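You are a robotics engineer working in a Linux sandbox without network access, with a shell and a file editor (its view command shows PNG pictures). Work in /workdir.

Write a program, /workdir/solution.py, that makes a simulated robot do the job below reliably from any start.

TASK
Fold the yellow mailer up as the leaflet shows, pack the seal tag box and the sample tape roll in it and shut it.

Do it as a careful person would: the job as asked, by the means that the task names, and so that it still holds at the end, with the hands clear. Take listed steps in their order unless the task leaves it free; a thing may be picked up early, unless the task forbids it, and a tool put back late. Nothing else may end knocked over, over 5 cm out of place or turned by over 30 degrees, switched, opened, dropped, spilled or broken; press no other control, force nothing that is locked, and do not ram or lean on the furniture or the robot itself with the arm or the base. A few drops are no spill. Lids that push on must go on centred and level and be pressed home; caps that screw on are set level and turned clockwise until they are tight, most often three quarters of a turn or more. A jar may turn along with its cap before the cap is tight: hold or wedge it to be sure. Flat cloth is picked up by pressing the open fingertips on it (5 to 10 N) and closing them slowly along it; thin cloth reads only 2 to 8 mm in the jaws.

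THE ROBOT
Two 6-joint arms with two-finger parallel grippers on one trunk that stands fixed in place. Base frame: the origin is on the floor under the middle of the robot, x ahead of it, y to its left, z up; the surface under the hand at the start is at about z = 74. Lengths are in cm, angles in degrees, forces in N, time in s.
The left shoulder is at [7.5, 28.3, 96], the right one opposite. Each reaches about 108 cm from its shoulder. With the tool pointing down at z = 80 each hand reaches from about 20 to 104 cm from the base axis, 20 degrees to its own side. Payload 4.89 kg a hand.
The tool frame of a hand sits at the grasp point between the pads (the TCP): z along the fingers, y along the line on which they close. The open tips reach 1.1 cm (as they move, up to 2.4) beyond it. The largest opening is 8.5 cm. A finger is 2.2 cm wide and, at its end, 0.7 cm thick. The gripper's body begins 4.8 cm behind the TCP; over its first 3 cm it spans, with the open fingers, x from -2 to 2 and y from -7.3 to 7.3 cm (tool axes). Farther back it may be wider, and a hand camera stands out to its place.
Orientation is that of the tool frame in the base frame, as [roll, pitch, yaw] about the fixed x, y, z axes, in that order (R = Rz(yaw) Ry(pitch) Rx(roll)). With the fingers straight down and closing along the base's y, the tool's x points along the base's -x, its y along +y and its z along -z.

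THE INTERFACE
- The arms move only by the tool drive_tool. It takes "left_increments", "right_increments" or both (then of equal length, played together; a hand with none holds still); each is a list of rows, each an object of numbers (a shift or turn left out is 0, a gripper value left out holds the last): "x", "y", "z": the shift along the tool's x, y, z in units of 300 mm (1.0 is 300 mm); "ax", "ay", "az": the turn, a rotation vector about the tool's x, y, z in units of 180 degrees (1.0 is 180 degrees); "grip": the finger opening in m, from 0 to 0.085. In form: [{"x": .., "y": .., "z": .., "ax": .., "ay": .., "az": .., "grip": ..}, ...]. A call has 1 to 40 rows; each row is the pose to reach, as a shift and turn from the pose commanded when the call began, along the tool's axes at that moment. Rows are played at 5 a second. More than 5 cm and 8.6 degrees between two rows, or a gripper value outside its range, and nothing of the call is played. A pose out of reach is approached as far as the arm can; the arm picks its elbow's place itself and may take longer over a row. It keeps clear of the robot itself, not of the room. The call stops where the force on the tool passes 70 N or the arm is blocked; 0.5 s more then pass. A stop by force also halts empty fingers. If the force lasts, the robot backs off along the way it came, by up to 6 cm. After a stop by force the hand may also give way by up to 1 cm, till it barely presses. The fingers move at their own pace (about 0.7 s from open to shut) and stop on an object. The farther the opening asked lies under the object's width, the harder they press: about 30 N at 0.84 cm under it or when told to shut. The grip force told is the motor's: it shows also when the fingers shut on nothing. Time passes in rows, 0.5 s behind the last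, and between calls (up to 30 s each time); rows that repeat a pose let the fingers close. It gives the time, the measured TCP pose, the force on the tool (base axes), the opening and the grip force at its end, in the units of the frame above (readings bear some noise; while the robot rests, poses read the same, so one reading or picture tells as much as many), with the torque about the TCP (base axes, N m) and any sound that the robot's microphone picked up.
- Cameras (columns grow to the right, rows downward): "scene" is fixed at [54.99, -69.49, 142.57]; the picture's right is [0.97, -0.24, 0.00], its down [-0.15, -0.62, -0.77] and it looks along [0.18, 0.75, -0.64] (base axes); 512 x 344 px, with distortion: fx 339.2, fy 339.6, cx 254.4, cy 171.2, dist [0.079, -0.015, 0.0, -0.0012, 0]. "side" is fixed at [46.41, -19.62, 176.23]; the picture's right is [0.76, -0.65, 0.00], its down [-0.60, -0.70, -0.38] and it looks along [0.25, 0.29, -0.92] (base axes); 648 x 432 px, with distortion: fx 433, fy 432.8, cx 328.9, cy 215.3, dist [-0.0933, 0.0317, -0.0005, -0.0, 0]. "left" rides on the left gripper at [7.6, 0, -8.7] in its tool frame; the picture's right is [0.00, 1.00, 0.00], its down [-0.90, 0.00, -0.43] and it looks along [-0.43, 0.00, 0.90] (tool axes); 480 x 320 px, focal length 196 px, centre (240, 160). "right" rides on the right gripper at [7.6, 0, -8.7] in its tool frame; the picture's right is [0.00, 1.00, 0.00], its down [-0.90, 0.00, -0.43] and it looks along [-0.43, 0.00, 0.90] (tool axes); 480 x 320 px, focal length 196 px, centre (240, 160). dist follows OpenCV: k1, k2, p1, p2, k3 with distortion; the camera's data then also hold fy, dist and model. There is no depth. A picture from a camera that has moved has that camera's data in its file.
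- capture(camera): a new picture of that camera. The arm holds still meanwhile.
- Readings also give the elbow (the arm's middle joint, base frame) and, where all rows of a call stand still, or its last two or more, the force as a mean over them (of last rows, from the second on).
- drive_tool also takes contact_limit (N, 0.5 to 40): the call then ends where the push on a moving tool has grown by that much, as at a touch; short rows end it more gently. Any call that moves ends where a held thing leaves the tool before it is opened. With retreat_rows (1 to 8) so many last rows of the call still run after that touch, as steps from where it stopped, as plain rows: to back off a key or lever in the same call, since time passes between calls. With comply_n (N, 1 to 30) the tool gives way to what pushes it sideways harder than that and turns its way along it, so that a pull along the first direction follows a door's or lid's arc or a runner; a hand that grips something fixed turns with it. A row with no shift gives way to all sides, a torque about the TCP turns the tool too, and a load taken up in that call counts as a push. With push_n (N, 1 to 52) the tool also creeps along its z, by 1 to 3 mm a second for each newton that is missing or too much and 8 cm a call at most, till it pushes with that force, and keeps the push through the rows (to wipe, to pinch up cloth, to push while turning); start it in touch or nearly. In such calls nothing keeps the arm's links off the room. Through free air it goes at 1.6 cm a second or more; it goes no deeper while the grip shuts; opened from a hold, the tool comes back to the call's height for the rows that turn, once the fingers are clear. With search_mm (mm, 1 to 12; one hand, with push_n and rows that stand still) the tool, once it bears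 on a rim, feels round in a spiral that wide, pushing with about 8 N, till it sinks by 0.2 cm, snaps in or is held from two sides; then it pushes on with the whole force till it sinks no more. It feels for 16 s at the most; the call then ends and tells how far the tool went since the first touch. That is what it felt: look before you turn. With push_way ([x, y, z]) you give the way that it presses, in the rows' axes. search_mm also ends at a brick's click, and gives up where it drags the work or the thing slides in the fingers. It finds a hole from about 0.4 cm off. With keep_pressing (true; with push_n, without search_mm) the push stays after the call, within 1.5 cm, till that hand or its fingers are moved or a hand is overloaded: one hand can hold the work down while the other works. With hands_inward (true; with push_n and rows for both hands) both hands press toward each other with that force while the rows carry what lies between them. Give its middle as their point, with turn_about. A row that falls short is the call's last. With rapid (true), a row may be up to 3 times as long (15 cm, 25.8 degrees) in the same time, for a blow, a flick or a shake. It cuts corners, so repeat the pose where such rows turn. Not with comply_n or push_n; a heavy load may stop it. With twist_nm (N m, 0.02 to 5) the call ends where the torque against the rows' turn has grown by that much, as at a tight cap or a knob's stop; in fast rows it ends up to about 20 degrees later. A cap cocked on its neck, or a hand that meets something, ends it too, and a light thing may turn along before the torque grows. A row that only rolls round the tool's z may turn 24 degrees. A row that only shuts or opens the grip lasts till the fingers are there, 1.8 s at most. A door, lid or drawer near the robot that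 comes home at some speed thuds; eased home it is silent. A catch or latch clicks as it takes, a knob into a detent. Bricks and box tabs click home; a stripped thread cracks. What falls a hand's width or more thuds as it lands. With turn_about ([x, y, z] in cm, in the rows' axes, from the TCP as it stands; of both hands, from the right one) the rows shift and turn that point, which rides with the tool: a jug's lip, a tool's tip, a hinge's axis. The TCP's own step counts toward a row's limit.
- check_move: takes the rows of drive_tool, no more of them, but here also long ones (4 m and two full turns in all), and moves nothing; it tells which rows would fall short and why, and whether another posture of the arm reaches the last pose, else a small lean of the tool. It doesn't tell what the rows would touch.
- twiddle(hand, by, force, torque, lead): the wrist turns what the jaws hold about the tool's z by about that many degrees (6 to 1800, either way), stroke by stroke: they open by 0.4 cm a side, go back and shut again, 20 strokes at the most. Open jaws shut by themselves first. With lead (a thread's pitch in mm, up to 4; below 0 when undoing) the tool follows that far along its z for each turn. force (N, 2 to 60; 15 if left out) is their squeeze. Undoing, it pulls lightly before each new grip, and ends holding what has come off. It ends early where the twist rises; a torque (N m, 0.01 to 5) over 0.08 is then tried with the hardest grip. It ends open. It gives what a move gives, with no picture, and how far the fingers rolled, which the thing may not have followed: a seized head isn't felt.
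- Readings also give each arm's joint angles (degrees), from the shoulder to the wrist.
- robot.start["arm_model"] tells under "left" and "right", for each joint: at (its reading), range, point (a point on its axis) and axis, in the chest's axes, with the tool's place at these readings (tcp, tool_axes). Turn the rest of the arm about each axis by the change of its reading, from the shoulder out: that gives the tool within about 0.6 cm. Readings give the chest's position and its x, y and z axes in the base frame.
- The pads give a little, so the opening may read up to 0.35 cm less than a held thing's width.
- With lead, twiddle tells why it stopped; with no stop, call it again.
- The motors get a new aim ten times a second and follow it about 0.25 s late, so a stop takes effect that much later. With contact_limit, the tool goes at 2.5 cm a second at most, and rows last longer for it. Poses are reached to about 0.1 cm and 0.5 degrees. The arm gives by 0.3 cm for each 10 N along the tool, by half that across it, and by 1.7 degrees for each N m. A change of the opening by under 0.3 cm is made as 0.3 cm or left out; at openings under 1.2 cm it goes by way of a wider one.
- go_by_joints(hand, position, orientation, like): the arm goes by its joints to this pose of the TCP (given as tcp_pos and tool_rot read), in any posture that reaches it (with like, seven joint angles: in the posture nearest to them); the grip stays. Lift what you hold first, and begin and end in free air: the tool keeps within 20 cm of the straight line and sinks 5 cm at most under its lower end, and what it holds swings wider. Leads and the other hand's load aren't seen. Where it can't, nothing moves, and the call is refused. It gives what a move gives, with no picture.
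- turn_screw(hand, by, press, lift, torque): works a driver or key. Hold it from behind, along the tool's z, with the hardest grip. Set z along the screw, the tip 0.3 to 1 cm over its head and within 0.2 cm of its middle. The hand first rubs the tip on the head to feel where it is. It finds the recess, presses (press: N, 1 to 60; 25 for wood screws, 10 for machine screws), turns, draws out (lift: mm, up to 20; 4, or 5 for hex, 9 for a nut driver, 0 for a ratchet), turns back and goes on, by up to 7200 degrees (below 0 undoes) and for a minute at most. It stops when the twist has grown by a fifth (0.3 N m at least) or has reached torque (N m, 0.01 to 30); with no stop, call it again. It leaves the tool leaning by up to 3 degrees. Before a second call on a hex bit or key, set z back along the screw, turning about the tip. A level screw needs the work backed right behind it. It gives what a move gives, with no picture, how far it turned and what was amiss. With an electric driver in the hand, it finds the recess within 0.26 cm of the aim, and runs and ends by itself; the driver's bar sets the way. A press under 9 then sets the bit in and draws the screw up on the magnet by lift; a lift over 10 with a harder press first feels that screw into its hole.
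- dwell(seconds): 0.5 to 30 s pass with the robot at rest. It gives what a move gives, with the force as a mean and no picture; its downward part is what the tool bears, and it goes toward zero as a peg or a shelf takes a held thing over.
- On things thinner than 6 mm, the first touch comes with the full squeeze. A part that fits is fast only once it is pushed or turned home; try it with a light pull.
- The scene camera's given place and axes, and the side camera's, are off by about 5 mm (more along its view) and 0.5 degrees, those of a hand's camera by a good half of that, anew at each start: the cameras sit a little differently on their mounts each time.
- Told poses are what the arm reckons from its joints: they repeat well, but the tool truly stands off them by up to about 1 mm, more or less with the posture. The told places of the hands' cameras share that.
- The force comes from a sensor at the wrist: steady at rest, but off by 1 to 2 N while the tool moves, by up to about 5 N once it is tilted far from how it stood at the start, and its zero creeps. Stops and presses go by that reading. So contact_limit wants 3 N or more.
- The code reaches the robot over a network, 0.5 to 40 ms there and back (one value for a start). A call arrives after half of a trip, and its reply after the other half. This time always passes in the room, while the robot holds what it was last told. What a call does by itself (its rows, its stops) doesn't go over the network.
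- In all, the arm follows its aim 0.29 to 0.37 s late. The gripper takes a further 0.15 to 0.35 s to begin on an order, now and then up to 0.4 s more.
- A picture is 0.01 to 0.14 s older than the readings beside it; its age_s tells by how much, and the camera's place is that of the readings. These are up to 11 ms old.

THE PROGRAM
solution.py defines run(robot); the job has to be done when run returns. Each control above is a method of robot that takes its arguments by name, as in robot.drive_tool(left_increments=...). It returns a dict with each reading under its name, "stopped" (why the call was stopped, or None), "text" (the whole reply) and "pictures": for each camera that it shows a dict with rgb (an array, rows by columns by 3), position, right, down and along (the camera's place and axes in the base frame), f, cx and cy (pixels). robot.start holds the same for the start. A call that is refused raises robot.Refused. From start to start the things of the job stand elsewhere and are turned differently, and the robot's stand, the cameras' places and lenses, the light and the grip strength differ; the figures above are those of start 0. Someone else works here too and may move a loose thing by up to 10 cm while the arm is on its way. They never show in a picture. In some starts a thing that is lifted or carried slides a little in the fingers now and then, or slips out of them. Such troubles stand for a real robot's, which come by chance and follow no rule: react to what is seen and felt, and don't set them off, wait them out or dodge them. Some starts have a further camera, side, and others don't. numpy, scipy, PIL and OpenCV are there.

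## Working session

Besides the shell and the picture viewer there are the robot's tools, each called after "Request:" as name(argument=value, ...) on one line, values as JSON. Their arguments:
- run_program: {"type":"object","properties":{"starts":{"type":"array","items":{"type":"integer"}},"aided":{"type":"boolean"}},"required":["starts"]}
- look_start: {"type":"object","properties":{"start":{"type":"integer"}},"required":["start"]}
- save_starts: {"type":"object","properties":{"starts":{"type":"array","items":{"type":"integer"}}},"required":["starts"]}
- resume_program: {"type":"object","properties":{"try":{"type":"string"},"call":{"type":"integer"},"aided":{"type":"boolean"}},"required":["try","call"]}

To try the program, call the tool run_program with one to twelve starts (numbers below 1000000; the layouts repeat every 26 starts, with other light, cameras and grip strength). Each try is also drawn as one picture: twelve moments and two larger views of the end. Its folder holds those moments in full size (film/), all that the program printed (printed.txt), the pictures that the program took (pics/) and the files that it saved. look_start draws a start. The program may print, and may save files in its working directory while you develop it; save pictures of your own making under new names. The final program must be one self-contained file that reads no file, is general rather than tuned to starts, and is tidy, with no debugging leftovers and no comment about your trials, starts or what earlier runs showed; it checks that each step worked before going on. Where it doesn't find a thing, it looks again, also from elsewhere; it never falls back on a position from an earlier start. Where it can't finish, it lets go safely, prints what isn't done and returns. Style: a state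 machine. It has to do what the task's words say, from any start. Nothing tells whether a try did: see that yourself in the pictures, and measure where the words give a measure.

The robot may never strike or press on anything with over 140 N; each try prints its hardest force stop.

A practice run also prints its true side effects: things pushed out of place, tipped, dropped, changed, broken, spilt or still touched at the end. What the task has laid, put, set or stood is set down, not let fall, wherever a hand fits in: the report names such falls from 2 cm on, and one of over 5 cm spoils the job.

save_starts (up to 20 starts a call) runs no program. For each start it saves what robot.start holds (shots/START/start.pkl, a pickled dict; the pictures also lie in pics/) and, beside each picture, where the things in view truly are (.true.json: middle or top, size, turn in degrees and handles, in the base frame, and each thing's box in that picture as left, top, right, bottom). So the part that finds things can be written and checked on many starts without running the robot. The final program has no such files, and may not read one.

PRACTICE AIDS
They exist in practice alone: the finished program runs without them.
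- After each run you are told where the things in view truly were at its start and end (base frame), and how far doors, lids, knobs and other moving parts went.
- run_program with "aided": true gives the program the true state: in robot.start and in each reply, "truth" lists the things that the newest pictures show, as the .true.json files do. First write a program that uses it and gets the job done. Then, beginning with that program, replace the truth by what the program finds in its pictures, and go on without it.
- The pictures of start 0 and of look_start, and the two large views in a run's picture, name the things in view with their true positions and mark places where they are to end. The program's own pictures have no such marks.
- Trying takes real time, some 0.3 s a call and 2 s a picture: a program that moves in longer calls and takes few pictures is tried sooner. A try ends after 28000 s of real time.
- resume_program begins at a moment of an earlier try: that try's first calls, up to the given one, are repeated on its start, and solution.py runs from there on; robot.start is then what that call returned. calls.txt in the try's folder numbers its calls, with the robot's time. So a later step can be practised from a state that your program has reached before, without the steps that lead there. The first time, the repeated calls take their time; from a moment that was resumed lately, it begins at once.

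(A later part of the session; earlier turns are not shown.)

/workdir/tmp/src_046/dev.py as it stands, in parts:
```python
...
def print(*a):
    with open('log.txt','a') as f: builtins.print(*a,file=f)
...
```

View /workdir/runs/046_start49/film.png

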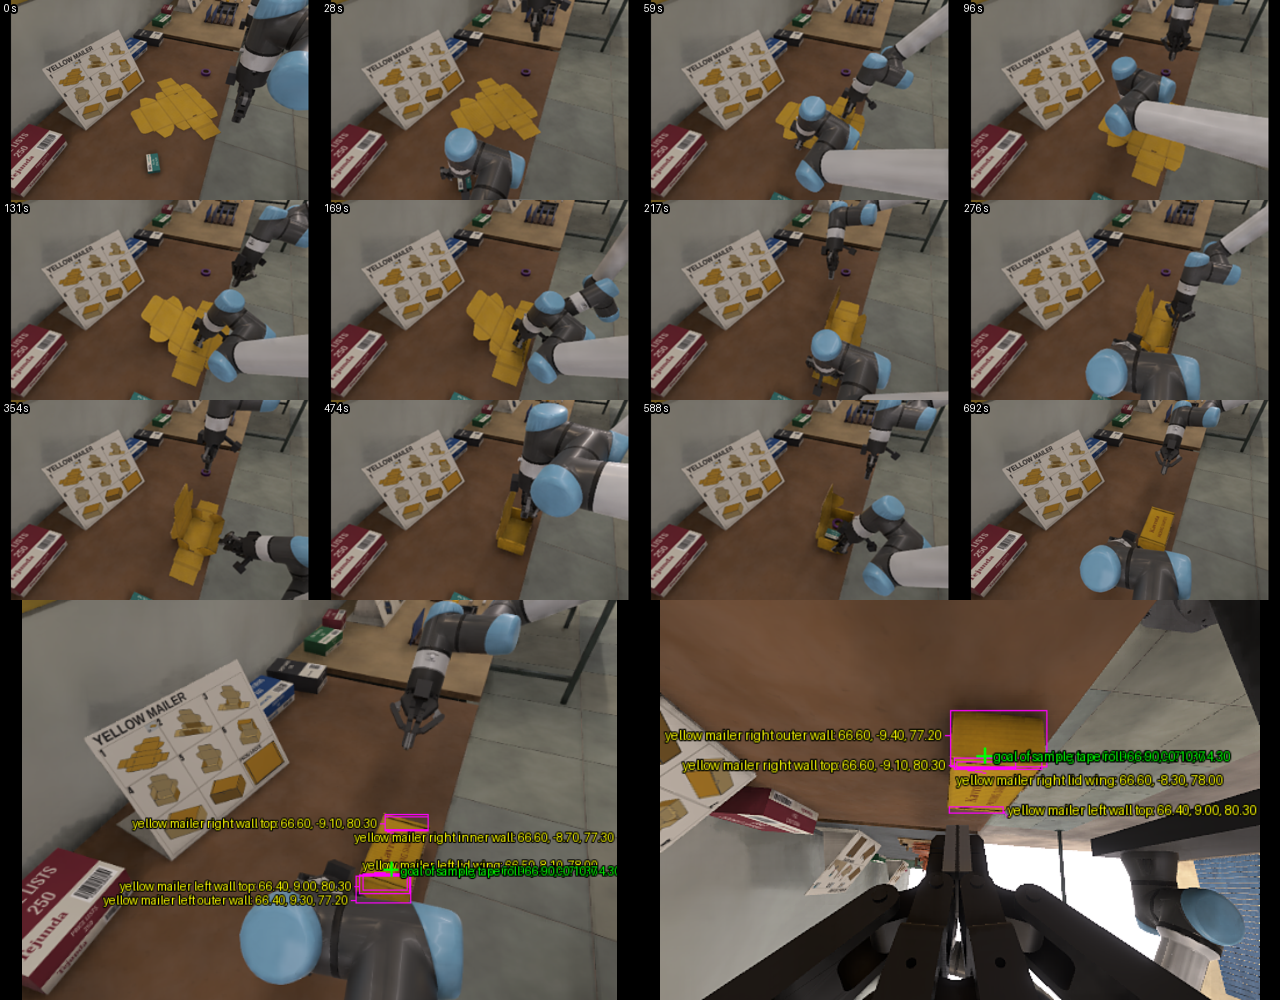

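```bash
cd /workdir; for d in runs/046_*; do echo "$d $(wc -l < $d/calls.txt) $(tail -1 $d/calls.txt) $(ls $d/pics | grep -c png)"; done; ls runs/046_start49/film; cat final.sh; ls src
```

```text
runs/046_start26 244 244 605.2 s capture 50
runs/046_start29 249 249 630.5 s capture 51
runs/046_start32 267 267 647.6 s capture 56
runs/046_start45 265 265 647.8 s capture 54
runs/046_start46 258 258 653.8 s capture 53
runs/046_start47 256 256 645.0 s capture 53
runs/046_start48 257 257 638.3 s capture 53
runs/046_start49 278 278 692.1 s capture 59
runs/046_start50 251 251 621.0 s capture 52
runs/046_start51 266 266 666.0 s capture 54
00_0s.png
01_28s.png
02_59s.png
03_96s.png
04_131s.png
05_169s.png
06_217s.png
07_276s.png
08_354s.png
09_474s.png
10_588s.png
11_692s.png
#!/bin/bash
cd /workdir; python3 - <<'P'
import glob,re
DEV=('self.dbg(','self.show(','self.cmp','self.record(','self.score =','job = Dev','job.enter')
parts=['\n'.join(l for l in open(f).read().rstrip('\n').split('\n') if not l.strip().startswith(DEV)) for f in sorted(glob.glob('src/[a-z]_*.py'))]
s='\n\n\n'.join(parts)+'\n'
s=s.replace("""        views = [View(hand, self.arms.picture(hand), self.mount[hand], self.arms.aim) for hand in poses]
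        return views
""","""        return [View(hand, self.arms.picture(hand), self.mount[hand], self.arms.aim) for hand in poses]
""")
open('solution.py','w').write(s)
P
python3 -m py_compile solution.py; wc solution.py; date
a_base.py
b_model.py
c_vision.py
d_job.py
dev.py
e_states.py
x_check.txt
```

```bash
cd /workdir; python3 - <<'P'
import glob
from PIL import Image, ImageDraw
ds=sorted(glob.glob('runs/046_*'))
tiles=[]
for d in ds:
    f=sorted(glob.glob(d+'/film/*.png'))[-1]
    im=Image.open(f).convert('RGB').resize((480,322))
    ImageDraw.Draw(im).text((4,4),d,fill=(255,255,0))
    tiles.append(im)
W=Image.new('RGB',(480*4,322*3))
for i,t in enumerate(tiles): W.paste(t,((i%4)*480,(i//4)*322))
W.save('tmp/end046.png')
tiles=[]
for d in ds:
    fs=sorted(glob.glob(d+'/pics/*.png'))
    im=Image.open(fs[-1]).convert('RGB').resize((480,320))
    ImageDraw.Draw(im).text((4,4),fs[-1][5:],fill=(255,0,0))
    tiles.append(im)
W=Image.new('RGB',(480*4,322*3))
for i,t in enumerate(tiles): W.paste(t,((i%4)*480,(i//4)*322))
W.save('tmp/end046b.png')
P
grep -n "class \|def " solution.py | head -150
```

```text
6:the state machine (class Job) goes on, or back, by what they measure.
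27:class Trouble(Exception):
31:class Setback(Exception):
35:def vec(*values):
39:def unit(v):
44:def sin(degrees):
48:def cos(degrees):
52:def wrap(degrees):
56:def turn(axis, degrees):
61:def steps(first, last, size):
66:def interpolate(x, *rows):
72:def attitude(spin=0.0, side=0.0, back=0.0):
79:def tip_reach(opening):
84:def tip_extent(axes, direction, opening=0.0):
90:def to_numbers(pose):
99:def to_pose(numbers):
104:def without_lean(axes):
111:class Frame:
114:    def __init__(self, x, y, yaw):
119:    def world(self, point):
122:    def local(self, point):
125:    def tip(self, point, axes, opening=0.0):
130:    def against(self, point, normal, axes, opening=0.0):
135:    def under(self, edge, normal, axes, overlap):
141:class Arms:
144:    def __init__(self, robot):
150:    def measured(self, hand):
154:    def opening(self, hand):
157:    def force(self, hand):
160:    def shifted(self, hand, shift=(0, 0, 0), opening=None):
165:    def rows(self, hand, poses):
176:    def plan(self, paths, step, swing):
190:    def drive(self, plan, **options):
195:    def move(self, paths, step=4.0, swing=8.0, hold=0, limit=None, carrying=False):
222:    def bear_down(self, hand, newtons):
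228:    def settle(self, hand):
232:    def wait(self, seconds):
235:    def picture(self, camera):
249:def mirrored(half):
253:def blank_panels():
263:        def placed(points, side=1):
266:        def strip(*half):
283:def ears_of(end):
287:def flap_of(end):
291:def placement(name, folds):
303:def on_panel(name, u, v, folds):
309:def on_lid(lid, reach):
314:def on_tuck(lid, tuck, reach):
321:def hand_parts(opening, own):
335:def filled(polygons, shape):
342:def sample(image, pixels):
347:def grown(mask, pixels):
351:def solid(mask):
357:class View:
360:    def __init__(self, hand, picture, mount, hands):
376:    def hidden_by(self, hands):
386:    def camera(self, mount=None):
391:    def project(self, points, mount=None):
396:    def rays(self, pixels):
400:    def ground(self, pixels, height=0.0):
405:    def patches(self, colour, height):
414:def rim_gaps(view, colour, polygons, reach):
443:def align(views, colour, outline, start, slack, reaches):
466:def agreement(views, colour, outline, values):
477:def mailer_faces(frame, folds, eye):
488:def mailer_outline(folds, free=()):
490:    def outline(values, view, mount=None):
496:def fit_mailer(views, guess, folds, free=(), reaches=(12, 8, 5, 3, 3)):
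504:def read_mailer(views, guess, folds, free, doubts):
514:        def merit(angle):
521:def search_mailer(views, folds, free=()):
525:    def middle(masks):
544:def calibrate(views, frame):
553:def table_edge(views):
575:class Item:
578:    def __init__(self, name, hand, colour, footprint, height, bore=0.0):
586:    def outline(self, values, view):
597:    def sightings(self, views):
602:    def find(self, views):
615:def things_to_pack():
629:class Skills:
632:    def __init__(self, robot):
638:    def go(self, hand, path, **options):
641:    def ease(self, hand, path, limit=15, hold=0):
646:    def pinch(self, hand, pose, least, most):
652:    def back_off(self):
665:    def look(self, poses):
670:    def overview(self, x=68.0, y=0.0):
675:    def station(self, inset):
679:    def watch_pose(self, end, from_side=False):
685:    def step_aside(self, working):
690:    def press(self, hand, u, v, axes, newtons, opening=0.0, height=CARD):
697:    def let_go(self, hand):
702:    def slide(self, goals, middle, across):
709:        def follow(stages, **options):
719:    def grip_pose(self, item, frame, rise, spare):
724:    def has_grip(self, item):
727:    def pick(self, item):
744:    def carry(self, item, stages):
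749:    def set_down(self, item, frame, floor):
756:    def release(self, item, spare, rise):
761:    def stow(self, item, u):
763:        def at(u, v):
772:    def nudge(self, item, goal):
781:    def pull_clear(self, item):
792:    def reach_under_front(self):
800:    def leave_by_right(self):
804:    def crease_back_wall(self):
806:        def lift(angle):
817:    def push_lid(self, angle, out=0.0):
824:    def push_front(self, angle):
828:    def hold_base(self):
832:    def reach_under_lid(self):
839:    def lift_lid(self):
846:    def lift_front(self):
854:    def overfold_back_wall(self):
865:    def holding_front(self, end, angle, opening, out=0.0):
871:    def take_front(self, end, upright):
880:    def leave_front(self, end, rest):
889:    def drag(self, hand, goal):
896:    def right_back_wall(self, end):
898:        def push(angle):
906:    def fold_ears(self, end):
913:            def push(angle, gap=0.0):
926:    def lift_flap(self, end):
936:        def raised(angle):
942:    def astride(self, end, z, opening, side=0.0):
947:    def roll_flap(self, end):
952:    def catch_flap(self, end):
954:        def around(angle, opening, out=0.0):
964:    def latch_flap(self, end):
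981:    def holding_end(self, end, rise, opening):
985:    def take_end(self, end):
991:    def leave_end(self, end):
996:    def fold_wing(self, end):
1001:        def push(angle, gap=0.0):
1014:    def crease_tuck(self):
1018:        def grip(tuck, opening, out=0.0):
1031:    def spanning(self, front, back):
1037:    def squeeze_tuck(self):
1039:        def squeezing(lid, tuck, reach, rise=0.0):
1048:    def swing_lid_down(self):
1050:        def guiding(lid, tuck, reach):
1053:        def bearing(lid):
1062:    def hold_corner(self):
1066:    def open_lid(self):
1070:        def lifting(lid, out=0.0):
1080:    def press_lid(self):
1091:class Job(Skills):
1095:    def __init__(self, robot):
```

View /workdir/tmp/end046.png

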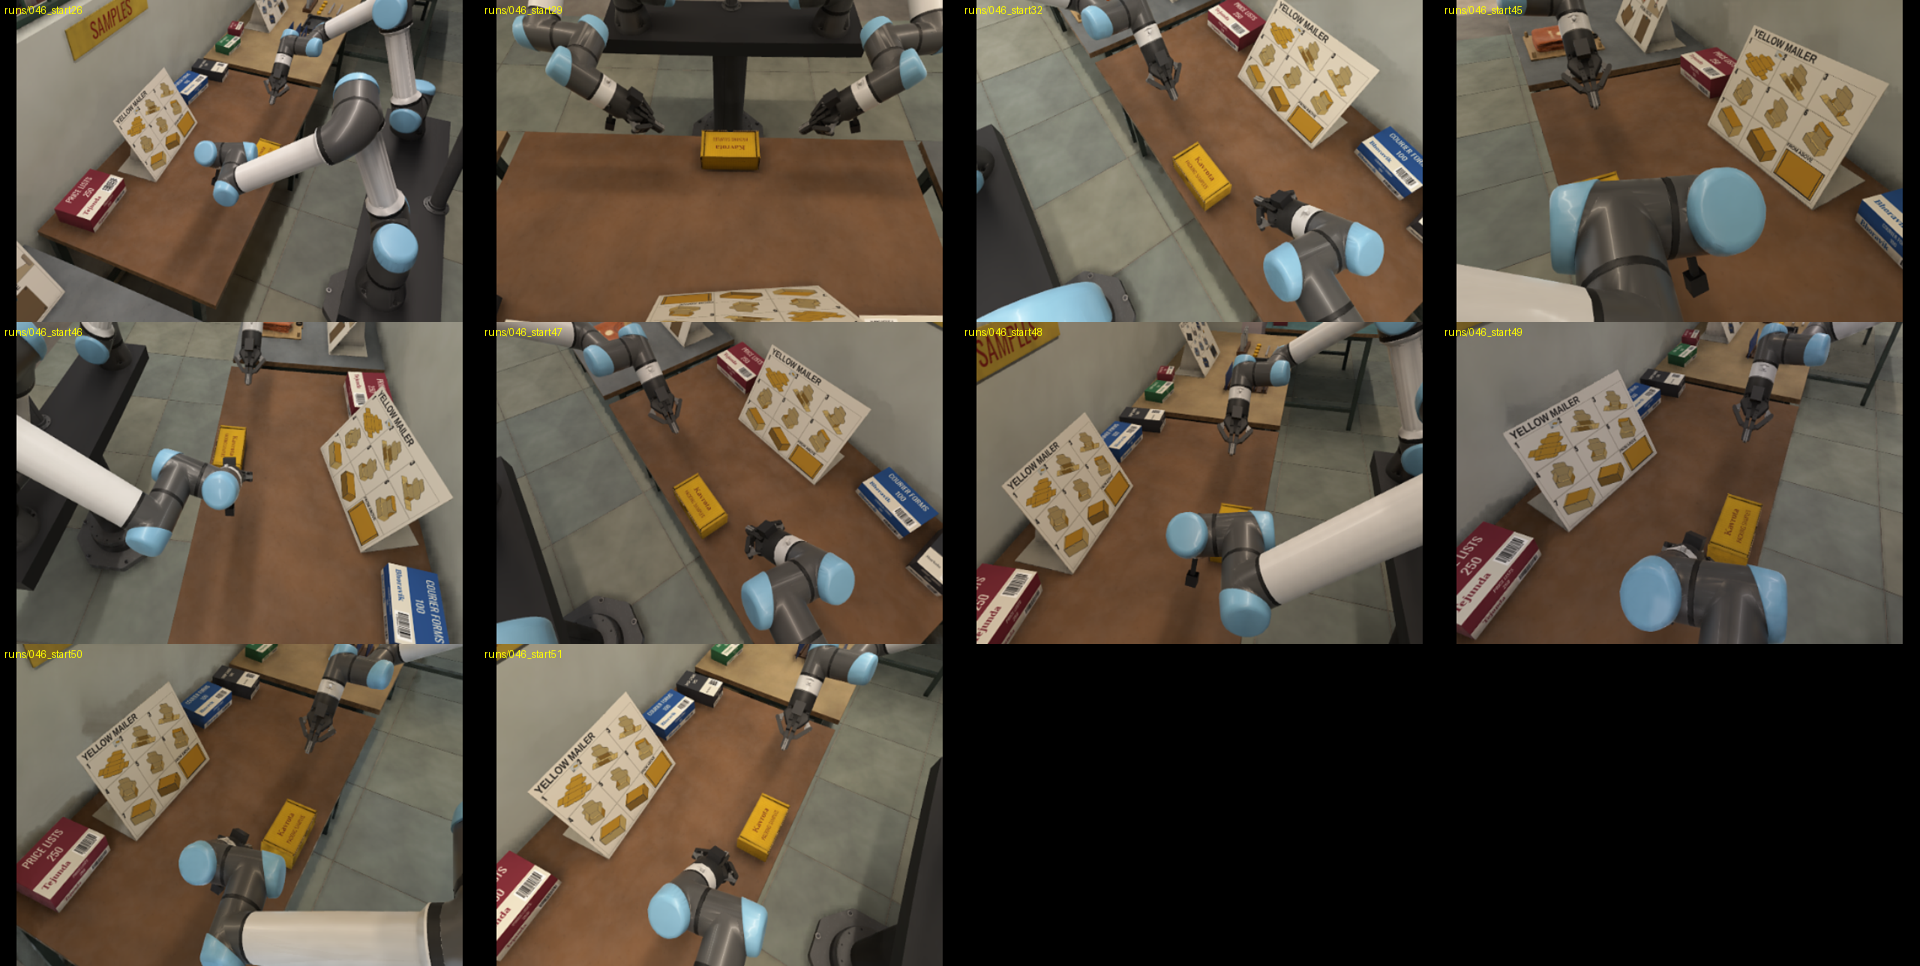

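View /workdir/tmp/end046b.png

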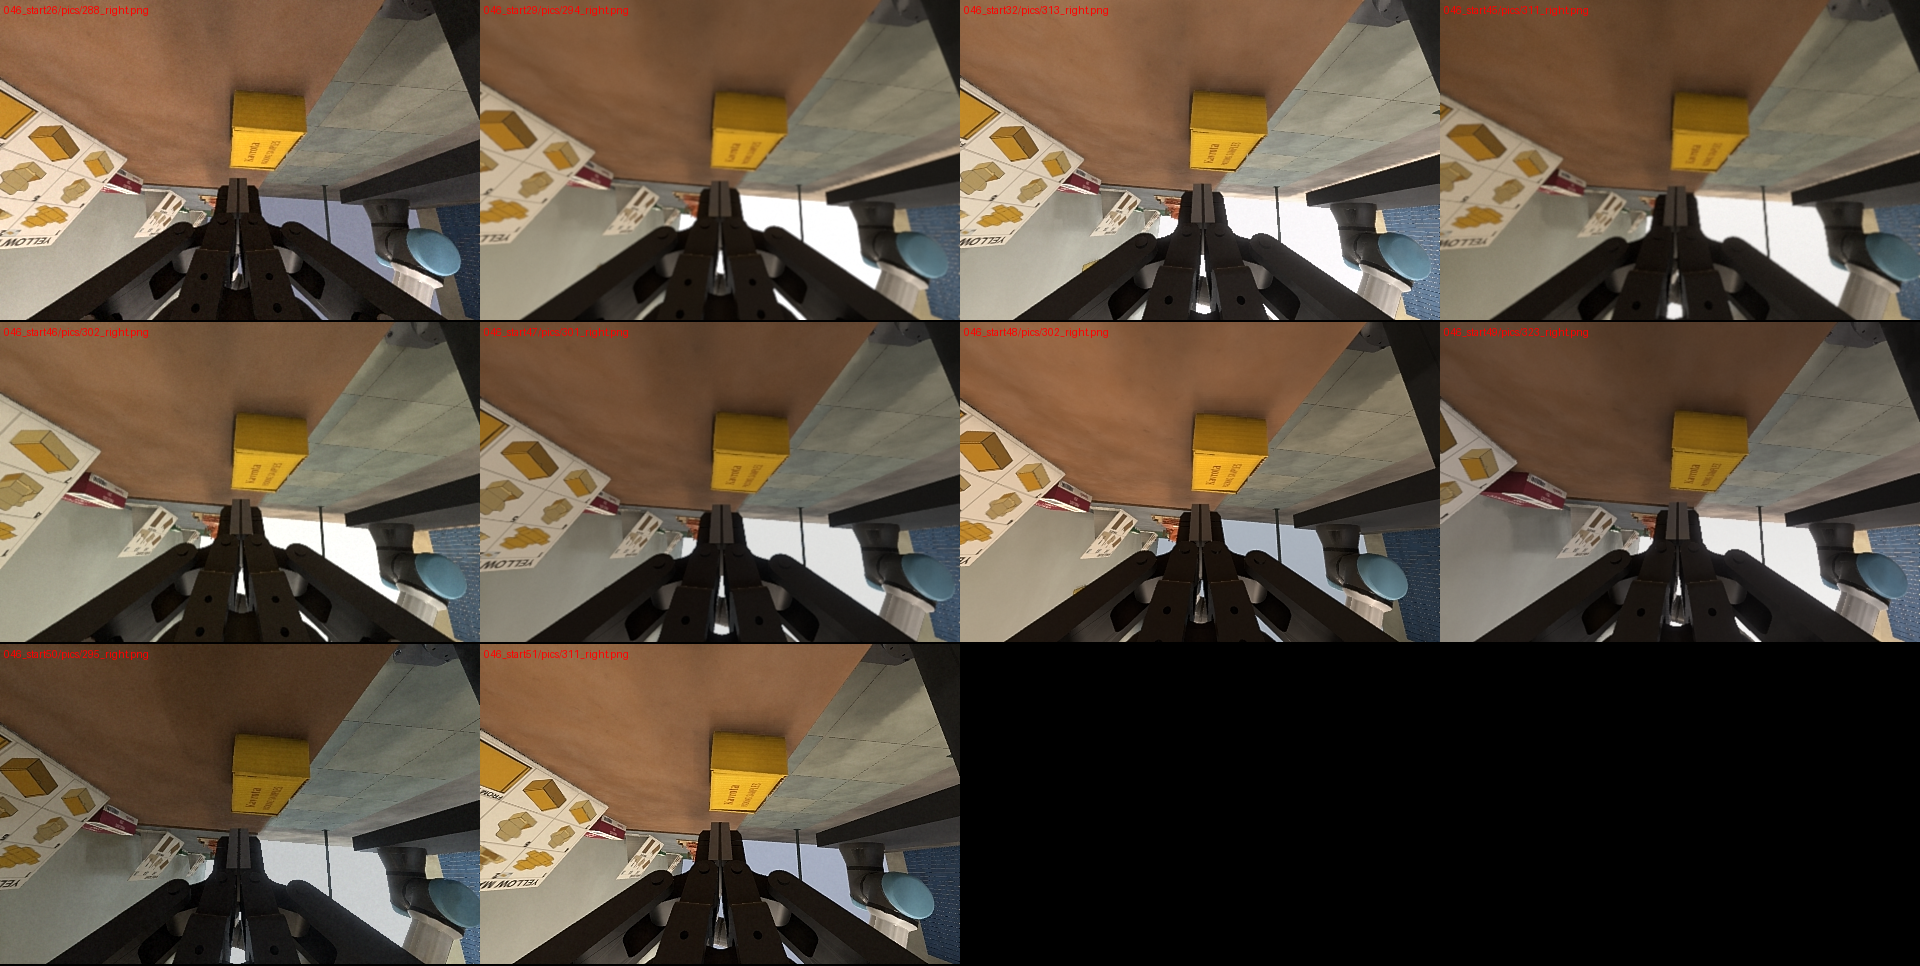

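```bash
cd /workdir; sed -n 1,26p solution.py; sed -n 1088,1453p solution.py
```

```text
"""Folds the yellow mailer, packs the seal tag box and the sample tape roll in it and shuts it.

The blank is slid to the table's edge, where a finger gets under its panels. One hand then holds it while the
other folds, in the leaflet's order: walls, ears, end flaps, wings, tuck and lid. Card springs back, so every
crease is overfolded. After each step the hands' cameras fit a hinged model of the mailer to its outline, and
the state machine (class Job) goes on, or back, by what they measure.

Lengths are in cm, angles in degrees and forces in N. In the mailer's frame u runs toward its right end,
v from the front wall toward the lid and z up from the table. An `end` is -1 for left and 1 for right.
"""
import re
from collections import Counter
from itertools import product

import cv2
import numpy as np
from scipy.spatial.transform import Rotation

HANDS = ('left', 'right')
ENDS = (-1, 1)
HAND = dict(zip(ENDS, HANDS))
TABLE_Z = 74.0
CARD = 0.3
UP = np.array([0.0, 0.0, 1.0])



# ---------------------------------------------------------------------------------------- the job

class Job(Skills):
    """The state machine. Each state is a method that does one step and names the next state. Most steps
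    lead to 'inspect', which measures what they did and goes on, or back, by that."""

    def __init__(self, robot):
        super().__init__(robot)
        self.roll, self.tag_box = self.items = things_to_pack()
        self.packed = False
        self.doubts = []
        self.end = self.item = None

    @property
    def open_ends(self):
        """The ends whose flaps are not yet rolled in, in the order of work."""
        return [end for end in (1, -1) if self.bent(*flap_of(end)) < 75]

    def survey(self):
        """Finds the flat blank, the things to pack and the table's edge."""
        views = []
        for x, y in LOOKOUTS:
            views += self.overview(x, y)
            self.box, self.folds, match = search_mailer(views, {})
            self.edge = table_edge(views)
            for item in self.items:
                item.frame = item.find(views)
            if match > 0.85 and self.edge and all(item.frame for item in self.items):
                break
        else:
            raise Trouble("the mailer, a thing to pack or the table's edge cannot be found")
        if self.in_the_way():
            return 'park'
        return 'turn' if self.off_station(WALL_INSET, 0.6, 2) else 'calibrate'

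    def lane(self):
        """The least and the greatest y that the blank will sweep over."""
        ys = np.concatenate(mailer_faces(self.box, {}, 300 * UP))[:, 1]
        return min(ys.min(), -SWEEP - 2), max(ys.max(), SWEEP + 2)

    def in_the_way(self):
        """The things to pack that lie in that lane."""
        low, high = self.lane()
        return [item for item in self.items if low - item.radius - 1.5 < item.frame.y < high + item.radius + 1.5]

    def off_station(self, inset, reach, degrees):
        """Whether the mailer is farther from that station, or more turned, than this."""
        goal = self.station(inset)
        u, v, _ = goal.local(self.box.origin)
        return abs(u) > 4 * reach or abs(v) > reach or abs(wrap(self.box.yaw - goal.yaw)) > degrees

    def park(self):
        """Sets aside what the blank would sweep over."""
        low, high = self.lane()
        for item in self.in_the_way():
            y = high + item.radius + 5 if item.hand == 'left' else low - item.radius - 5
            spot = Frame(np.clip(item.frame.x, self.edge.x + 12, 76), y, SQUARE)
            if self.pick(item):
                if self.carry(item, [(item.frame, 1.0), (spot, 1.0)]):
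                    self.set_down(item, spot, 0.0)
                self.release(item, 2.8, 10)
        return 'survey'

    def turn(self):
        """Turns the flat blank a stage toward square, or, once it is nearly so, slides it to the table's edge."""
        goals = [self.station(WALL_INSET)]
        swing = wrap(goals[0].yaw - self.box.yaw)
        if abs(swing) > 12:
            swing = np.clip(1.2 * swing, -70, 70)
            goals = [Frame(*(vec(FAR_LIMIT - SWEEP, 0, 0) - turn(UP, yaw) @ PIVOT)[:2], yaw)
                     for yaw in steps(self.box.yaw, self.box.yaw + swing, 6)]
        self.slide(goals, PIVOT, turn(UP, SQUARE - self.box.yaw - swing / 2) @ vec(12, 0, 0))
        return 'survey'

    def calibrate(self):
        """Learns from the flat blank how the cameras sit on the hands."""
        views = self.overview()
        for spin, u, v, z, side in (90, 13, 4, 20, 0), (-60, 22, 4, 24, 10):
            views += self.look({HAND[end]: self.box.tip((u * end, v, z), attitude(spin * end, side * end))
                                for end in ENDS})
        box, mount = calibrate(views, self.box)
        for view in views:
            view.mount = mount[view.hand]
        edge = table_edge(views)
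        if edge is None or min(fit_mailer([view], box, {}, reaches=())[2] for view in views) < 0.85:
            return 'survey'
        self.box, self.mount, self.edge = box, mount, edge
        return 'survey' if self.off_station(WALL_INSET, 1.0, 3) else 'crease'

    def measure(self, poses=None):
        """Looks at the mailer: where it is and how its creases stand. With both hands free, it also
        searches for a mailer that is not where it was."""
        free = self.loose_creases()
        views = self.look(poses or {HAND[end]: self.watch_pose(end, self.bent('lid') > 75) for end in ENDS})
        box, folds, match = read_mailer(views, self.box, self.folds, free, self.doubts)
        for x, y in () if poses else LOOKOUTS:
            if match < 0.85:
                wide = self.overview(x, y)
                guess = search_mailer(wide, self.folds)[0] or self.box
                fit = read_mailer(wide, guess, self.folds, free, [[name] for name in free] + self.doubts)
                if fit[2] > match:
                    views, (box, folds, match) = wide, fit
        if match < 0.75:
            raise Setback('the mailer cannot be made out')
        self.box, self.folds, self.doubts = box, folds, []
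        return views

    def loose_creases(self):
        """The creases that nothing holds at this stage."""
        return ['back', 'front'] if len(self.open_ends) == 2 else ['lid', 'tuck']

    def bent(self, *names):
        """The least angle of these creases."""
        return min(self.folds.get(name, 0.0) for name in names)

    def inspect(self):
        """Names the first step of the leaflet that is still to do."""
        views = self.measure()
        if len(self.open_ends) == 2:
            if self.bent('back') < 10:
                return 'survey'
            if self.bent('back', 'front') < 32:
                return 'place' if self.off_station(WALL_INSET, 1.0, 3.5) else 'walls'
            if self.off_station(WALL_INSET, 6, 12):
                return 'place'
            if self.bent('back') < 66:
                return 'overfold'
        for self.end in self.open_ends[::-1]:
            if self.bent(*ears_of(self.end)) < 55:
                return 'ears'
        if self.open_ends:
            self.end = self.open_ends[0]
            return 'roll_end'
        if self.bent('lid') > 82:
            return 'done'
        if self.bent('lid') > 25:
            return 'press_home' if self.bent('lid') > 66 else 'lid_again'
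        if self.off_station(PACK_INSET, 1.5, 5):
            return 'square'
        if not self.packed:
            return self.packing_step(views)
        for self.end in (1, -1):
            if self.bent(HAND[self.end] + ' wing') < 55:
                return 'wing'
        return 'tuck' if self.bent('tuck') < 40 else 'lid'

    def within(self, place, length, width):
        """Whether this place is so near the mailer's middle in u and in v."""
        u, v, _ = self.box.local(place)
        return abs(u) < length and abs(v) < width

    def packing_step(self, views):
        """Names what is next to do for the first thing that does not yet lie in its place."""
        for self.item in self.items:
            item = self.item
            item.frame = item.find(views)
            glimpses = [place for _, place in item.sightings(views) if self.within(place, 28, 14)]
            for place in glimpses:
                if item.frame is None and self.within(place, OUTER, BACK):
                    item.frame = Frame(*place[:2], SQUARE)
            for x, y in LOOKOUTS:
                item.frame = item.frame or item.find(self.overview(x, y))
            if item.frame is None and glimpses:
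                item.frame = Frame(*glimpses[0][:2], SQUARE)
                return 'free_item'
            if item.frame is None:
                raise Trouble(f'the {item.name} cannot be found')
            if not self.within(item.frame.origin, OUTER, BACK):
                return 'free_item' if self.within(item.frame.origin, 17, 11) else 'pack'
            if item is self.roll and self.box.local(item.frame.origin)[0] < 3.8:
                return 'make_room'
        self.packed = True
        self.end = 1
        return 'wing'

    def place(self):
        """Slides the half-folded mailer back to the table's edge by its end flaps."""
        self.slide([self.station(WALL_INSET)], np.zeros(3), vec(13, 0, 0))
        return 'inspect'

    def crease(self):
        """Gives the back wall its first bend."""
        self.doubts = [['back']]
        self.crease_back_wall()
        return 'walls'

    def walls(self):
        """Raises the back wall, and then the front wall, about half way."""
        self.hold_base()
        self.measure({'right': self.watch_pose(1)})
        if self.bent('back') < 16:
            self.let_go('left')
            return 'crease'
        if self.bent('back') < 32:
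            self.doubts = [['back']]
            self.lift_lid()
            self.measure({'right': self.watch_pose(1)})
        if self.bent('back') >= 32 > self.bent('front') and not self.off_station(WALL_INSET, 1.3, 4):
            self.doubts = [['front']]
            self.lift_front()
        self.let_go('left')
        return 'inspect'

    def overfold(self):
        """Sets the back wall upright; that levers its ears backward."""
        self.doubts = [['back']]
        self.overfold_back_wall()
        self.folds.update({ear: -38 for end in ENDS for ear in ears_of(end)[:1]})
        return 'inspect'

    def ears(self):
        """Folds in the two ears of one end."""
        self.doubts = [[ear] for ear in ears_of(self.end)]
        self.hold_for(self.end, 88)
        self.fold_ears(self.end)
        self.measure({HAND[self.end]: self.watch_pose(self.end, from_side=True)})
        self.unhold_for(self.end)
        return 'inspect'

    def hold_for(self, end, upright):
        """Steadies the mailer with the other hand: by its end wall, or by the front wall till there is one."""
        if -end in self.open_ends:
            self.take_front(-end, upright)
        else:
            self.take_end(-end)

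    def unhold_for(self, end):
        if -end in self.open_ends:
            self.leave_front(-end, 50 if end in self.open_ends else 90)
        else:
            self.leave_end(-end)

    def roll_end(self):
        """Rolls one end's flap over its ears and latches it in the floor."""
        end = self.end
        self.doubts = [flap_of(end)]
        self.hold_for(end, 91.5)
        self.drag(HAND[-end], self.station(FLAP_INSET))
        if -end in self.open_ends:
            self.right_back_wall(end)
        if self.bent(*flap_of(end)) > 30:
            self.catch_flap(end)
        else:
            self.lift_flap(end)
            self.roll_flap(end)
        self.folds.update({'back': 89, **dict.fromkeys(flap_of(end), self.latch_flap(end))})
        self.measure({HAND[end]: self.watch_pose(end)})
        if end not in self.open_ends:
            self.folds.update({'back': 89, 'front': 90, **dict.fromkeys(ears_of(end) + flap_of(end), 90)})
        elif self.bent(*flap_of(end)) < 8:
            self.folds.update(dict.fromkeys(ears_of(end), 50))
        if not self.open_ends:
            self.drag(HAND[-end], self.station(PACK_INSET))
        self.unhold_for(end)
        return 'inspect'

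    def square(self):
        """Brings the open box back to where it is packed."""
        self.step_aside('right')
        self.take_end(1)
        self.drag('right', self.station(PACK_INSET))
        self.leave_end(1)
        return 'inspect'

    def pack(self):
        """Puts one thing in the box."""
        self.step_aside(self.item.hand)
        if self.pick(self.item):
            self.stow(self.item, 1.6 if self.item is self.roll else -2.0)
        return 'inspect'

    def free_item(self):
        """Frees a thing that lies too close to the box to be gripped, or not flat."""
        self.step_aside(self.item.hand)
        self.pull_clear(self.item)
        return 'inspect'

    def make_room(self):
        """Moves the roll aside for the tag box."""
        self.step_aside('right')
        self.nudge(self.roll, 4.4)
        return 'inspect'

    def wing(self):
        """Folds in one wing of the lid."""
        self.doubts = [[HAND[self.end] + ' wing']]
        self.take_end(-self.end)
        self.fold_wing(self.end)
        self.leave_end(-self.end)
        return 'inspect'

    def tuck(self):
        """Creases the lid's tuck."""
        self.doubts = [['tuck']]
        self.take_end(-1)
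        self.crease_tuck()
        self.leave_end(-1)
        return 'inspect'

    def lid(self):
        """Shuts the lid with its tuck inside."""
        self.doubts = [['lid'], ['tuck']]
        self.step_aside('right')
        self.squeeze_tuck()
        self.swing_lid_down()
        return 'press_home'

    def lid_again(self):
        """Opens a lid whose tuck has missed the front wall, and shuts it anew."""
        self.hold_corner()
        self.open_lid()
        self.doubts = [['lid']]
        self.measure({'right': self.watch_pose(1)})
        self.doubts = [['lid'], ['tuck']]
        if self.bent('lid') > 28:
            self.let_go('left')
            return 'inspect'
        self.squeeze_tuck()
        self.let_go('left')
        self.step_aside('right')
        self.swing_lid_down()
        return 'press_home'

    def press_home(self):
        """Presses the shut lid flush."""
        self.doubts = [['lid'], ['tuck']]
        self.step_aside('right')
        self.press_lid()
        return 'inspect'

    def recover(self):
        """Gets the hands clear after a setback."""
        self.back_off()
        self.doubts = [[name] for name in self.loose_creases()] + self.doubts
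        return 'inspect' if self.bent('back') > 10 else 'survey'

    def give_up(self, reason):
        """Says what is left to do and lets go."""
        to_do = ['folding'] * bool(self.open_ends) + ['packing'] * (not self.packed) + ['shutting']
        print(f'Not done: {", ".join(to_do)} the mailer, as {reason}.')
        try:
            self.back_off()
        except (Setback, self.arms.robot.Refused) as halt:
            print(f'The hands stay where they are: {halt}')


VISITS = {'survey': 24, 'park': 6, 'turn': 12, 'inspect': 60, 'ears': 5, 'roll_end': 5,
          'pack': 12, 'free_item': 6, 'wing': 5, 'recover': 8}      # how often a state may be entered; others thrice


def run(robot):
    job, visits, state = Job(robot), Counter(), 'survey'
    while state != 'done':
        visits[state] += 1
        try:
            if visits[state] > VISITS.get(state, 3):
                raise Trouble(f'the step "{state}" did not work')
            state = getattr(job, state)()
        except (Setback, robot.Refused) as reason:
            print(f'{state}: {reason}')
            state = 'recover'
        except Trouble as reason:
            job.give_up(reason)
            return
    print('The mailer is folded, packed and shut.')
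```

```bash
cd /workdir; sed -n 572,792p solution.py; for d in runs/046_*; do echo -n "$d "; awk '{printf "%s", substr($4,1,1)}' $d/calls.txt | sed -E 's/d/./g' | python3 -c "
import sys,itertools
s=sys.stdin.read()
print(' '.join((str(len(list(g))) if k=='.' else k*len(list(g))) for k,g in itertools.groupby(s)))"; done
```

```text
    return Frame(middle, 0, SQUARE - np.degrees(np.arctan(slope)))


class Item:
    """A thing to pack: an upright prism, solid or hollow, that is known by its colour."""

    def __init__(self, name, hand, colour, footprint, height, bore=0.0):
        self.name, self.hand, self.colour, self.height, self.bore = name, hand, colour, height, bore
        self.footprint = np.c_[footprint, np.zeros(len(footprint))]
        self.width = np.ptp(self.footprint[:, 0])
        self.radius = np.linalg.norm(self.footprint, axis=1).max()
        self.round = bore > 0
        self.frame = None

    def outline(self, values, view):
        """The polygons that it shows in this view at x, y and yaw."""
        frame = Frame(*values)
        low, high, inner = (view.project(frame.world(self.footprint * scale + rise * UP))
                            for scale, rise in ((1, 0), (1, self.height), (self.bore / self.width, self.height)))
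        if not self.round:
            return [high] + [np.array([low[k - 1], low[k], high[k], high[k - 1]]) for k in range(len(low))]
        near = frame.local(view.position)
        return [np.array([rim[k - 1], rim[k], high[k], high[k - 1]]) for k in range(len(low)) for rim in (inner, low)
                if rim is inner or (self.footprint[k] + self.footprint[k - 1]) @ near > 0]

    def sightings(self, views):
        """Where patches of its colour and about its size show."""
        return [(view, place) for view in views for area, place in view.patches(self.colour, self.height)
                if 4 < area < 90 and place[0] < FAR_LIMIT]

    def find(self, views):
        """The frame in which it lies flat, or None."""
        fits = [(0.0, None)]
        for view, place in self.sightings(views):
            for yaw in [SQUARE] if self.round else range(-180, 0, 30):
                values = align([view], 'cool', self.outline, [*place[:2], yaw], [3, 3, 0.01 if self.round else 40],
                               (10, 8, 6, 4, 3, 2))
                fits.append((agreement([view], 'cool', self.outline, values),
                             Frame(*values[:2], values[2] % 180 - 180)))
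        score, frame = max(fits, key=lambda fit: fit[0])
        return frame if score > 0.65 else None


def things_to_pack():
    ring = [(2.8 * cos(angle), 2.8 * sin(angle)) for angle in range(0, 360, 30)]
    return [Item('sample tape roll', 'right', 'purple', ring, 1.8, bore=3.3),
            Item('seal tag box', 'left', 'teal', mirrored([(2.3, -3.6), (2.3, 3.6)]), 1.7)]


# ---------------------------------------------------------------------------------------- moving

WALL_INSET, FLAP_INSET, PACK_INSET = 6.5, 2.3, 8.0      # from the table's edge to the mailer's middle
LOOKOUTS = (68, 0), (62, -16), (62, 16), (76, 0)        # places to look over the table from
SQUEEZE = 0.55                                          # how far under a thing's width the jaws are set
FROM_FRONT = attitude(spin=90, side=25, back=-50)       # the right hand reaching in over the table's edge


class Skills:
    """The motions that the job is made of, in the frame of the mailer as it was last seen."""

    def __init__(self, robot):
        self.arms = Arms(robot)
        self.mount = {hand: np.zeros(6) for hand in HANDS}
        self.box = self.edge = None
        self.folds = {}

    def go(self, hand, path, **options):
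        return self.arms.move({hand: path}, **options)

    def ease(self, hand, path, limit=15, hold=0):
        """Goes slowly where there is little room, and gives up at a touch."""
        if not self.go(hand, path, limit=limit, hold=hold):
            raise Setback(f'the {hand} hand met something')

    def pinch(self, hand, pose, least, most):
        """Shuts the fingers on card of about this thickness."""
        self.go(hand, pose, hold=5)
        if not least < self.arms.opening(hand) < most:
            raise Setback(f'the {hand} hand missed its hold')

    def back_off(self):
        """Eases both hands' grips and draws them up from wherever they are."""
        for hand in HANDS:
            self.arms.settle(hand)
            opening = min(self.arms.opening(hand) + 1.2, 8.5) if self.arms.opening(hand) > 0.15 else 0.0
            self.go(hand, self.arms.shifted(hand, opening=opening), hold=3)
        for hand in HANDS:
            position, axes, opening = self.arms.aim[hand]
            if position[2] < TABLE_Z + 24:
                out = position - 7 * axes[:, 2]
                high = vec(*out[:2], TABLE_Z + 29)
                self.go(hand, [(out, axes, opening), (high, without_lean(axes), opening)], step=1.5)

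    def look(self, poses):
        """Takes these hands to their poses and a picture with each."""
        self.arms.move(poses, hold=2)
        return [View(hand, self.arms.picture(hand), self.mount[hand], self.arms.aim) for hand in poses]

    def overview(self, x=68.0, y=0.0):
        """Pictures from high above this place."""
        middle = Frame(x, y, SQUARE)
        return self.look({HAND[end]: middle.tip((16 * end, 0, 36), attitude(back=8)) for end in ENDS})

    def station(self, inset):
        """The mailer's frame with its middle this far in from the table's edge, square to it."""
        return Frame(*self.edge.world((0, inset, 0))[:2], self.edge.yaw)

    def watch_pose(self, end, from_side=False):
        """The pose from which this end's hand sees the mailer from close by."""
        if from_side:
            return self.box.tip((end * 20, 4, 17), attitude(spin=95 * end, side=45 * end))
        return self.box.tip((end * 12.5, 3, 25.5), attitude(spin=-10 * end))

    def step_aside(self, working):
        """Takes the other hand out of the way of this one."""
        end = 1 if working == 'left' else -1
        self.go(HAND[end], self.box.tip((end * 26, 0, 24), attitude()))

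    def press(self, hand, u, v, axes, newtons, opening=0.0, height=CARD):
        """Comes down on the mailer and pins it to the table."""
        poses = [self.box.against((u, v, height + rise), UP, axes, opening) for rise in (14, 7.5, 0.3)]
        self.go(hand, poses[:2])
        self.go(hand, poses[2], step=1.0)
        self.arms.bear_down(hand, newtons)

    def let_go(self, hand):
        """Lifts a hand that has pinned the mailer."""
        self.arms.settle(hand)
        self.go(hand, [self.arms.shifted(hand, lift * UP) for lift in (0.7, 1.4, 3.0, 13)], step=3)

    def slide(self, goals, middle, across):
        """Slides the mailer through these frames under two fingertips, set this far to each side of a middle."""
        tracks = {end: [frame.world(middle + end * across) for frame in [self.box] + goals] for end in ENDS}
        for track in tracks.values():
            way = track[-1] - track[-2]
            track.append(track[-1] + 0.6 * way / max(np.linalg.norm(way), 0.3))

        def follow(stages, **options):
            self.arms.move({HAND[end]: [Frame(*track[k][:2], SQUARE).against(
                (0, 0, CARD + rise), UP, attitude(side=12 * end, back=-12)) for k, rise in stages]
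                for end, track in tracks.items()}, **options)
        follow([(0, 12), (0, 3.0)])
        follow([(0, -1.1)], step=0.7, hold=1)
        follow([(k + 1, -1.1) for k in range(len(goals) + 1)], step=1.0, hold=2)
        follow([(-1, -0.3), (-1, 0.6), (-1, 10)])
        self.box = goals[-1]

    def grip_pose(self, item, frame, rise, spare):
        """The hand's pose round a thing in this frame, raised so far and with so much room in the jaws."""
        position, axes, _ = frame.tip((0, 0, 0.6 + rise), attitude(back=-13), item.width)
        return position, axes, min(item.width + spare, 8.5)

    def has_grip(self, item):
        return self.arms.reply[item.hand + '_grip_force'] > 5 and abs(self.arms.opening(item.hand) - item.width) < 0.6

    def pick(self, item):
        """Grips a thing, provided that it still lies where it was seen."""
        frame = item.find(self.look({item.hand: self.grip_pose(item, item.frame, 11, 2.8)}))
        if frame is None or np.linalg.norm(frame.origin - item.frame.origin) > 3:
            return False
        if item.round:
            frame = Frame(frame.x, frame.y, item.frame.yaw)
        else:
            frame = Frame(frame.x, frame.y, item.frame.yaw + wrap(2 * (frame.yaw - item.frame.yaw)) / 2)
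        item.frame = frame
        self.go(item.hand, [self.grip_pose(item, frame, rise, 2.8) for rise in (9, 2.4)], step=2)
        if self.go(item.hand, self.grip_pose(item, frame, 0, 2.8), limit=8):
            self.go(item.hand, self.grip_pose(item, frame, 0, -SQUEEZE), hold=5)
        if not self.has_grip(item):
            self.release(item, 2.8, 12)
        return self.has_grip(item)

    def carry(self, item, stages):
        """Takes the held thing through these (frame, rise). Tells whether it is still held."""
        poses = [self.grip_pose(item, frame, rise, -SQUEEZE) for frame, rise in stages]
        return self.go(item.hand, poses, step=2.5, carrying=True) and self.has_grip(item)

    def set_down(self, item, frame, floor):
        """Lowers the held thing till it bears. Tells whether that was on a floor this high."""
        poses = [self.grip_pose(item, frame, floor + rise, -SQUEEZE) for rise in (2.5, 0.6, -0.15)]
        height = self.arms.aim[item.hand][0][2]
        self.go(item.hand, [pose for pose in poses if pose[0][2] < height], step=0.5, limit=6, carrying=True)
        return self.arms.aim[item.hand][0][2] < poses[-1][0][2] + 1.4

    def release(self, item, spare, rise):
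        """Opens the jaws so much wider than the thing and draws the hand back."""
        self.go(item.hand, self.arms.shifted(item.hand, opening=min(item.width + spare, 8.5)), hold=3)
        self.go(item.hand, self.arms.shifted(item.hand, -rise * self.arms.aim[item.hand][1][:, 2]), step=2.5)

    def stow(self, item, u):
        """Brings the held thing over the end wall and sets it on the mailer's floor, or else back beside it."""
        def at(u, v):
            return Frame(*self.box.world((u, v, 0))[:2], self.box.yaw)
        beside, above = at(19 * np.sign(self.box.local(item.frame.origin)[0]), -1), at(u, -1)
        held = self.carry(item, [(item.frame, 1.0), (beside, 1.0), (beside, 8.2), (above, 8.2)])
        if held and not self.set_down(item, at(u, 0.3), CARD) and self.has_grip(item):
            if self.carry(item, [(above, 8.2), (beside, 8.2), (beside, 3.0)]):
                self.set_down(item, beside, 0.0)
        self.release(item, 0.8, 12)

    def nudge(self, item, goal):
        """Pushes the roll along the mailer's floor toward the right end."""
        u, v, _ = self.box.local(item.frame.origin)
        axes, first, last = attitude(back=-13), max(u - item.radius - 1.4, -4.6), goal - item.radius - 0.65
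        self.go(item.hand, [self.box.tip((first, v - 0.2 * z, z), axes) for z in (16, 7.5)])
        self.ease(item.hand, self.box.tip((first, v, 1.0), axes), limit=6)
        self.go(item.hand, [self.box.tip((last, v, 1.0), axes), self.box.tip((last - 0.6, v, 1.2), axes)], step=0.8)
        self.go(item.hand, self.box.tip((last - 0.6, v - 3, 15), axes))

    def pull_clear(self, item):
        """Drags a thing away from the mailer's end under a fingertip."""
        u, v, _ = self.box.local(item.frame.origin)
        end = np.sign(u)
        axes = attitude(side=20 * end)
        self.go(item.hand, [self.box.tip((u + 3 * end, v, 16), axes), self.box.tip((u, v, 8), axes)])
        self.go(item.hand, self.box.against((u, v, 0.9), UP, axes), step=1.0, limit=5)
        pressing = self.box.local(self.arms.aim[item.hand][0])[2] + tip_reach(0) * axes[2, 2] - 0.3
        stages = (0, pressing), (6, min(pressing, 1.8)), (10, min(pressing, 1.8)), (10, 12)
        self.go(item.hand, [self.box.tip((u + end * out, v, z), axes) for out, z in stages], step=0.8)

    def reach_under_front(self):
runs/046_start26 1 cc 5 cc 5 cc 1 cc 1 cc 1 cc 14 c 6 c 8 cc 12 cc 12 c 4 cc 12 c 4 cc 19 c 4 cc 15 c 4 cc 2 c 8 cc 6 cc 2 c 8 cc 10 cc 10 cc 12 cc 12 cc
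runs/046_start29 1 cc 1 c 8 cc 5 cc 1 cc 1 cc 1 cc 14 c 6 c 8 cc 12 cc 12 c 4 cc 12 c 4 cc 19 c 4 cc 15 c 4 cc 2 c 8 cc 6 cc 2 c 8 cc 10 cc 10 cc 12 cc 12 cc
runs/046_start32 1 cc 1 c 8 cc 5 cc 5 cc 1 cc 1 cc 1 cc 14 c 6 c 8 cc 12 cc 12 c 4 cc 12 c 4 cc 19 c 4 cc 15 c 4 cc 2 c 5 cc 2 c 8 cc 6 cc 2 c 8 cc 10 cc 10 cc 12 cc 13 cc
runs/046_start45 1 cc 1 c 8 c 8 cc 5 cc 5 cc 1 cc 1 cc 1 cc 14 c 6 c 8 cc 12 cc 12 c 4 cc 12 c 4 cc 19 c 4 cc 15 c 4 cc 2 c 8 cc 6 cc 2 c 8 cc 10 cc 10 cc 12 cc 12 cc
runs/046_start46 1 cc 1 c 8 cc 5 cc 5 cc 1 cc 1 cc 1 cc 14 c 6 c 8 cc 12 cc 12 c 4 cc 12 c 4 cc 20 c 4 cc 16 c 4 cc 2 c 8 cc 6 cc 2 c 8 cc 10 cc 10 cc 12 cc 12 cc
runs/046_start47 1 cc 1 c 8 cc 5 cc 5 cc 1 cc 1 cc 1 cc 14 c 6 c 8 cc 12 cc 12 c 4 cc 12 c 4 cc 19 c 4 cc 15 c 4 cc 2 c 8 cc 6 cc 2 c 8 cc 10 cc 10 cc 12 cc 12 cc
runs/046_start48 1 cc 1 c 8 cc 6 cc 5 cc 1 cc 1 cc 1 cc 14 c 6 c 8 cc 12 cc 12 c 4 cc 12 c 4 cc 19 c 4 cc 15 c 4 cc 2 c 8 cc 6 cc 2 c 8 cc 10 cc 10 cc 12 cc 12 cc
runs/046_start49 1 cc 1 c 6 cc 1 c 8 cc 5 cc 5 cc 1 cc 1 cc 1 cc 14 c 6 c 8 cc 12 cc 12 c 4 cc 12 c 4 cc 19 c 4 cc 15 c 4 cc 2 c 8 cc 6 cc 2 c 7 cc 2 c 8 cc 10 cc 10 cc 12 cc 12 cc
runs/046_start50 1 cc 5 cc 5 cc 5 cc 1 cc 1 cc 1 cc 14 c 6 c 8 cc 12 cc 12 c 4 cc 12 c 4 cc 19 c 4 cc 15 c 4 cc 2 c 8 cc 6 cc 2 c 8 cc 10 cc 10 cc 12 cc 12 cc
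runs/046_start51 1 cc 1 c 8 c 8 cc 5 cc 5 cc 1 cc 1 cc 1 cc 14 c 6 c 8 cc 12 cc 12 c 4 cc 12 c 4 cc 19 c 4 cc 15 c 4 cc 2 c 8 cc 6 cc 2 c 8 cc 10 cc 10 cc 12 cc 13 cc
```

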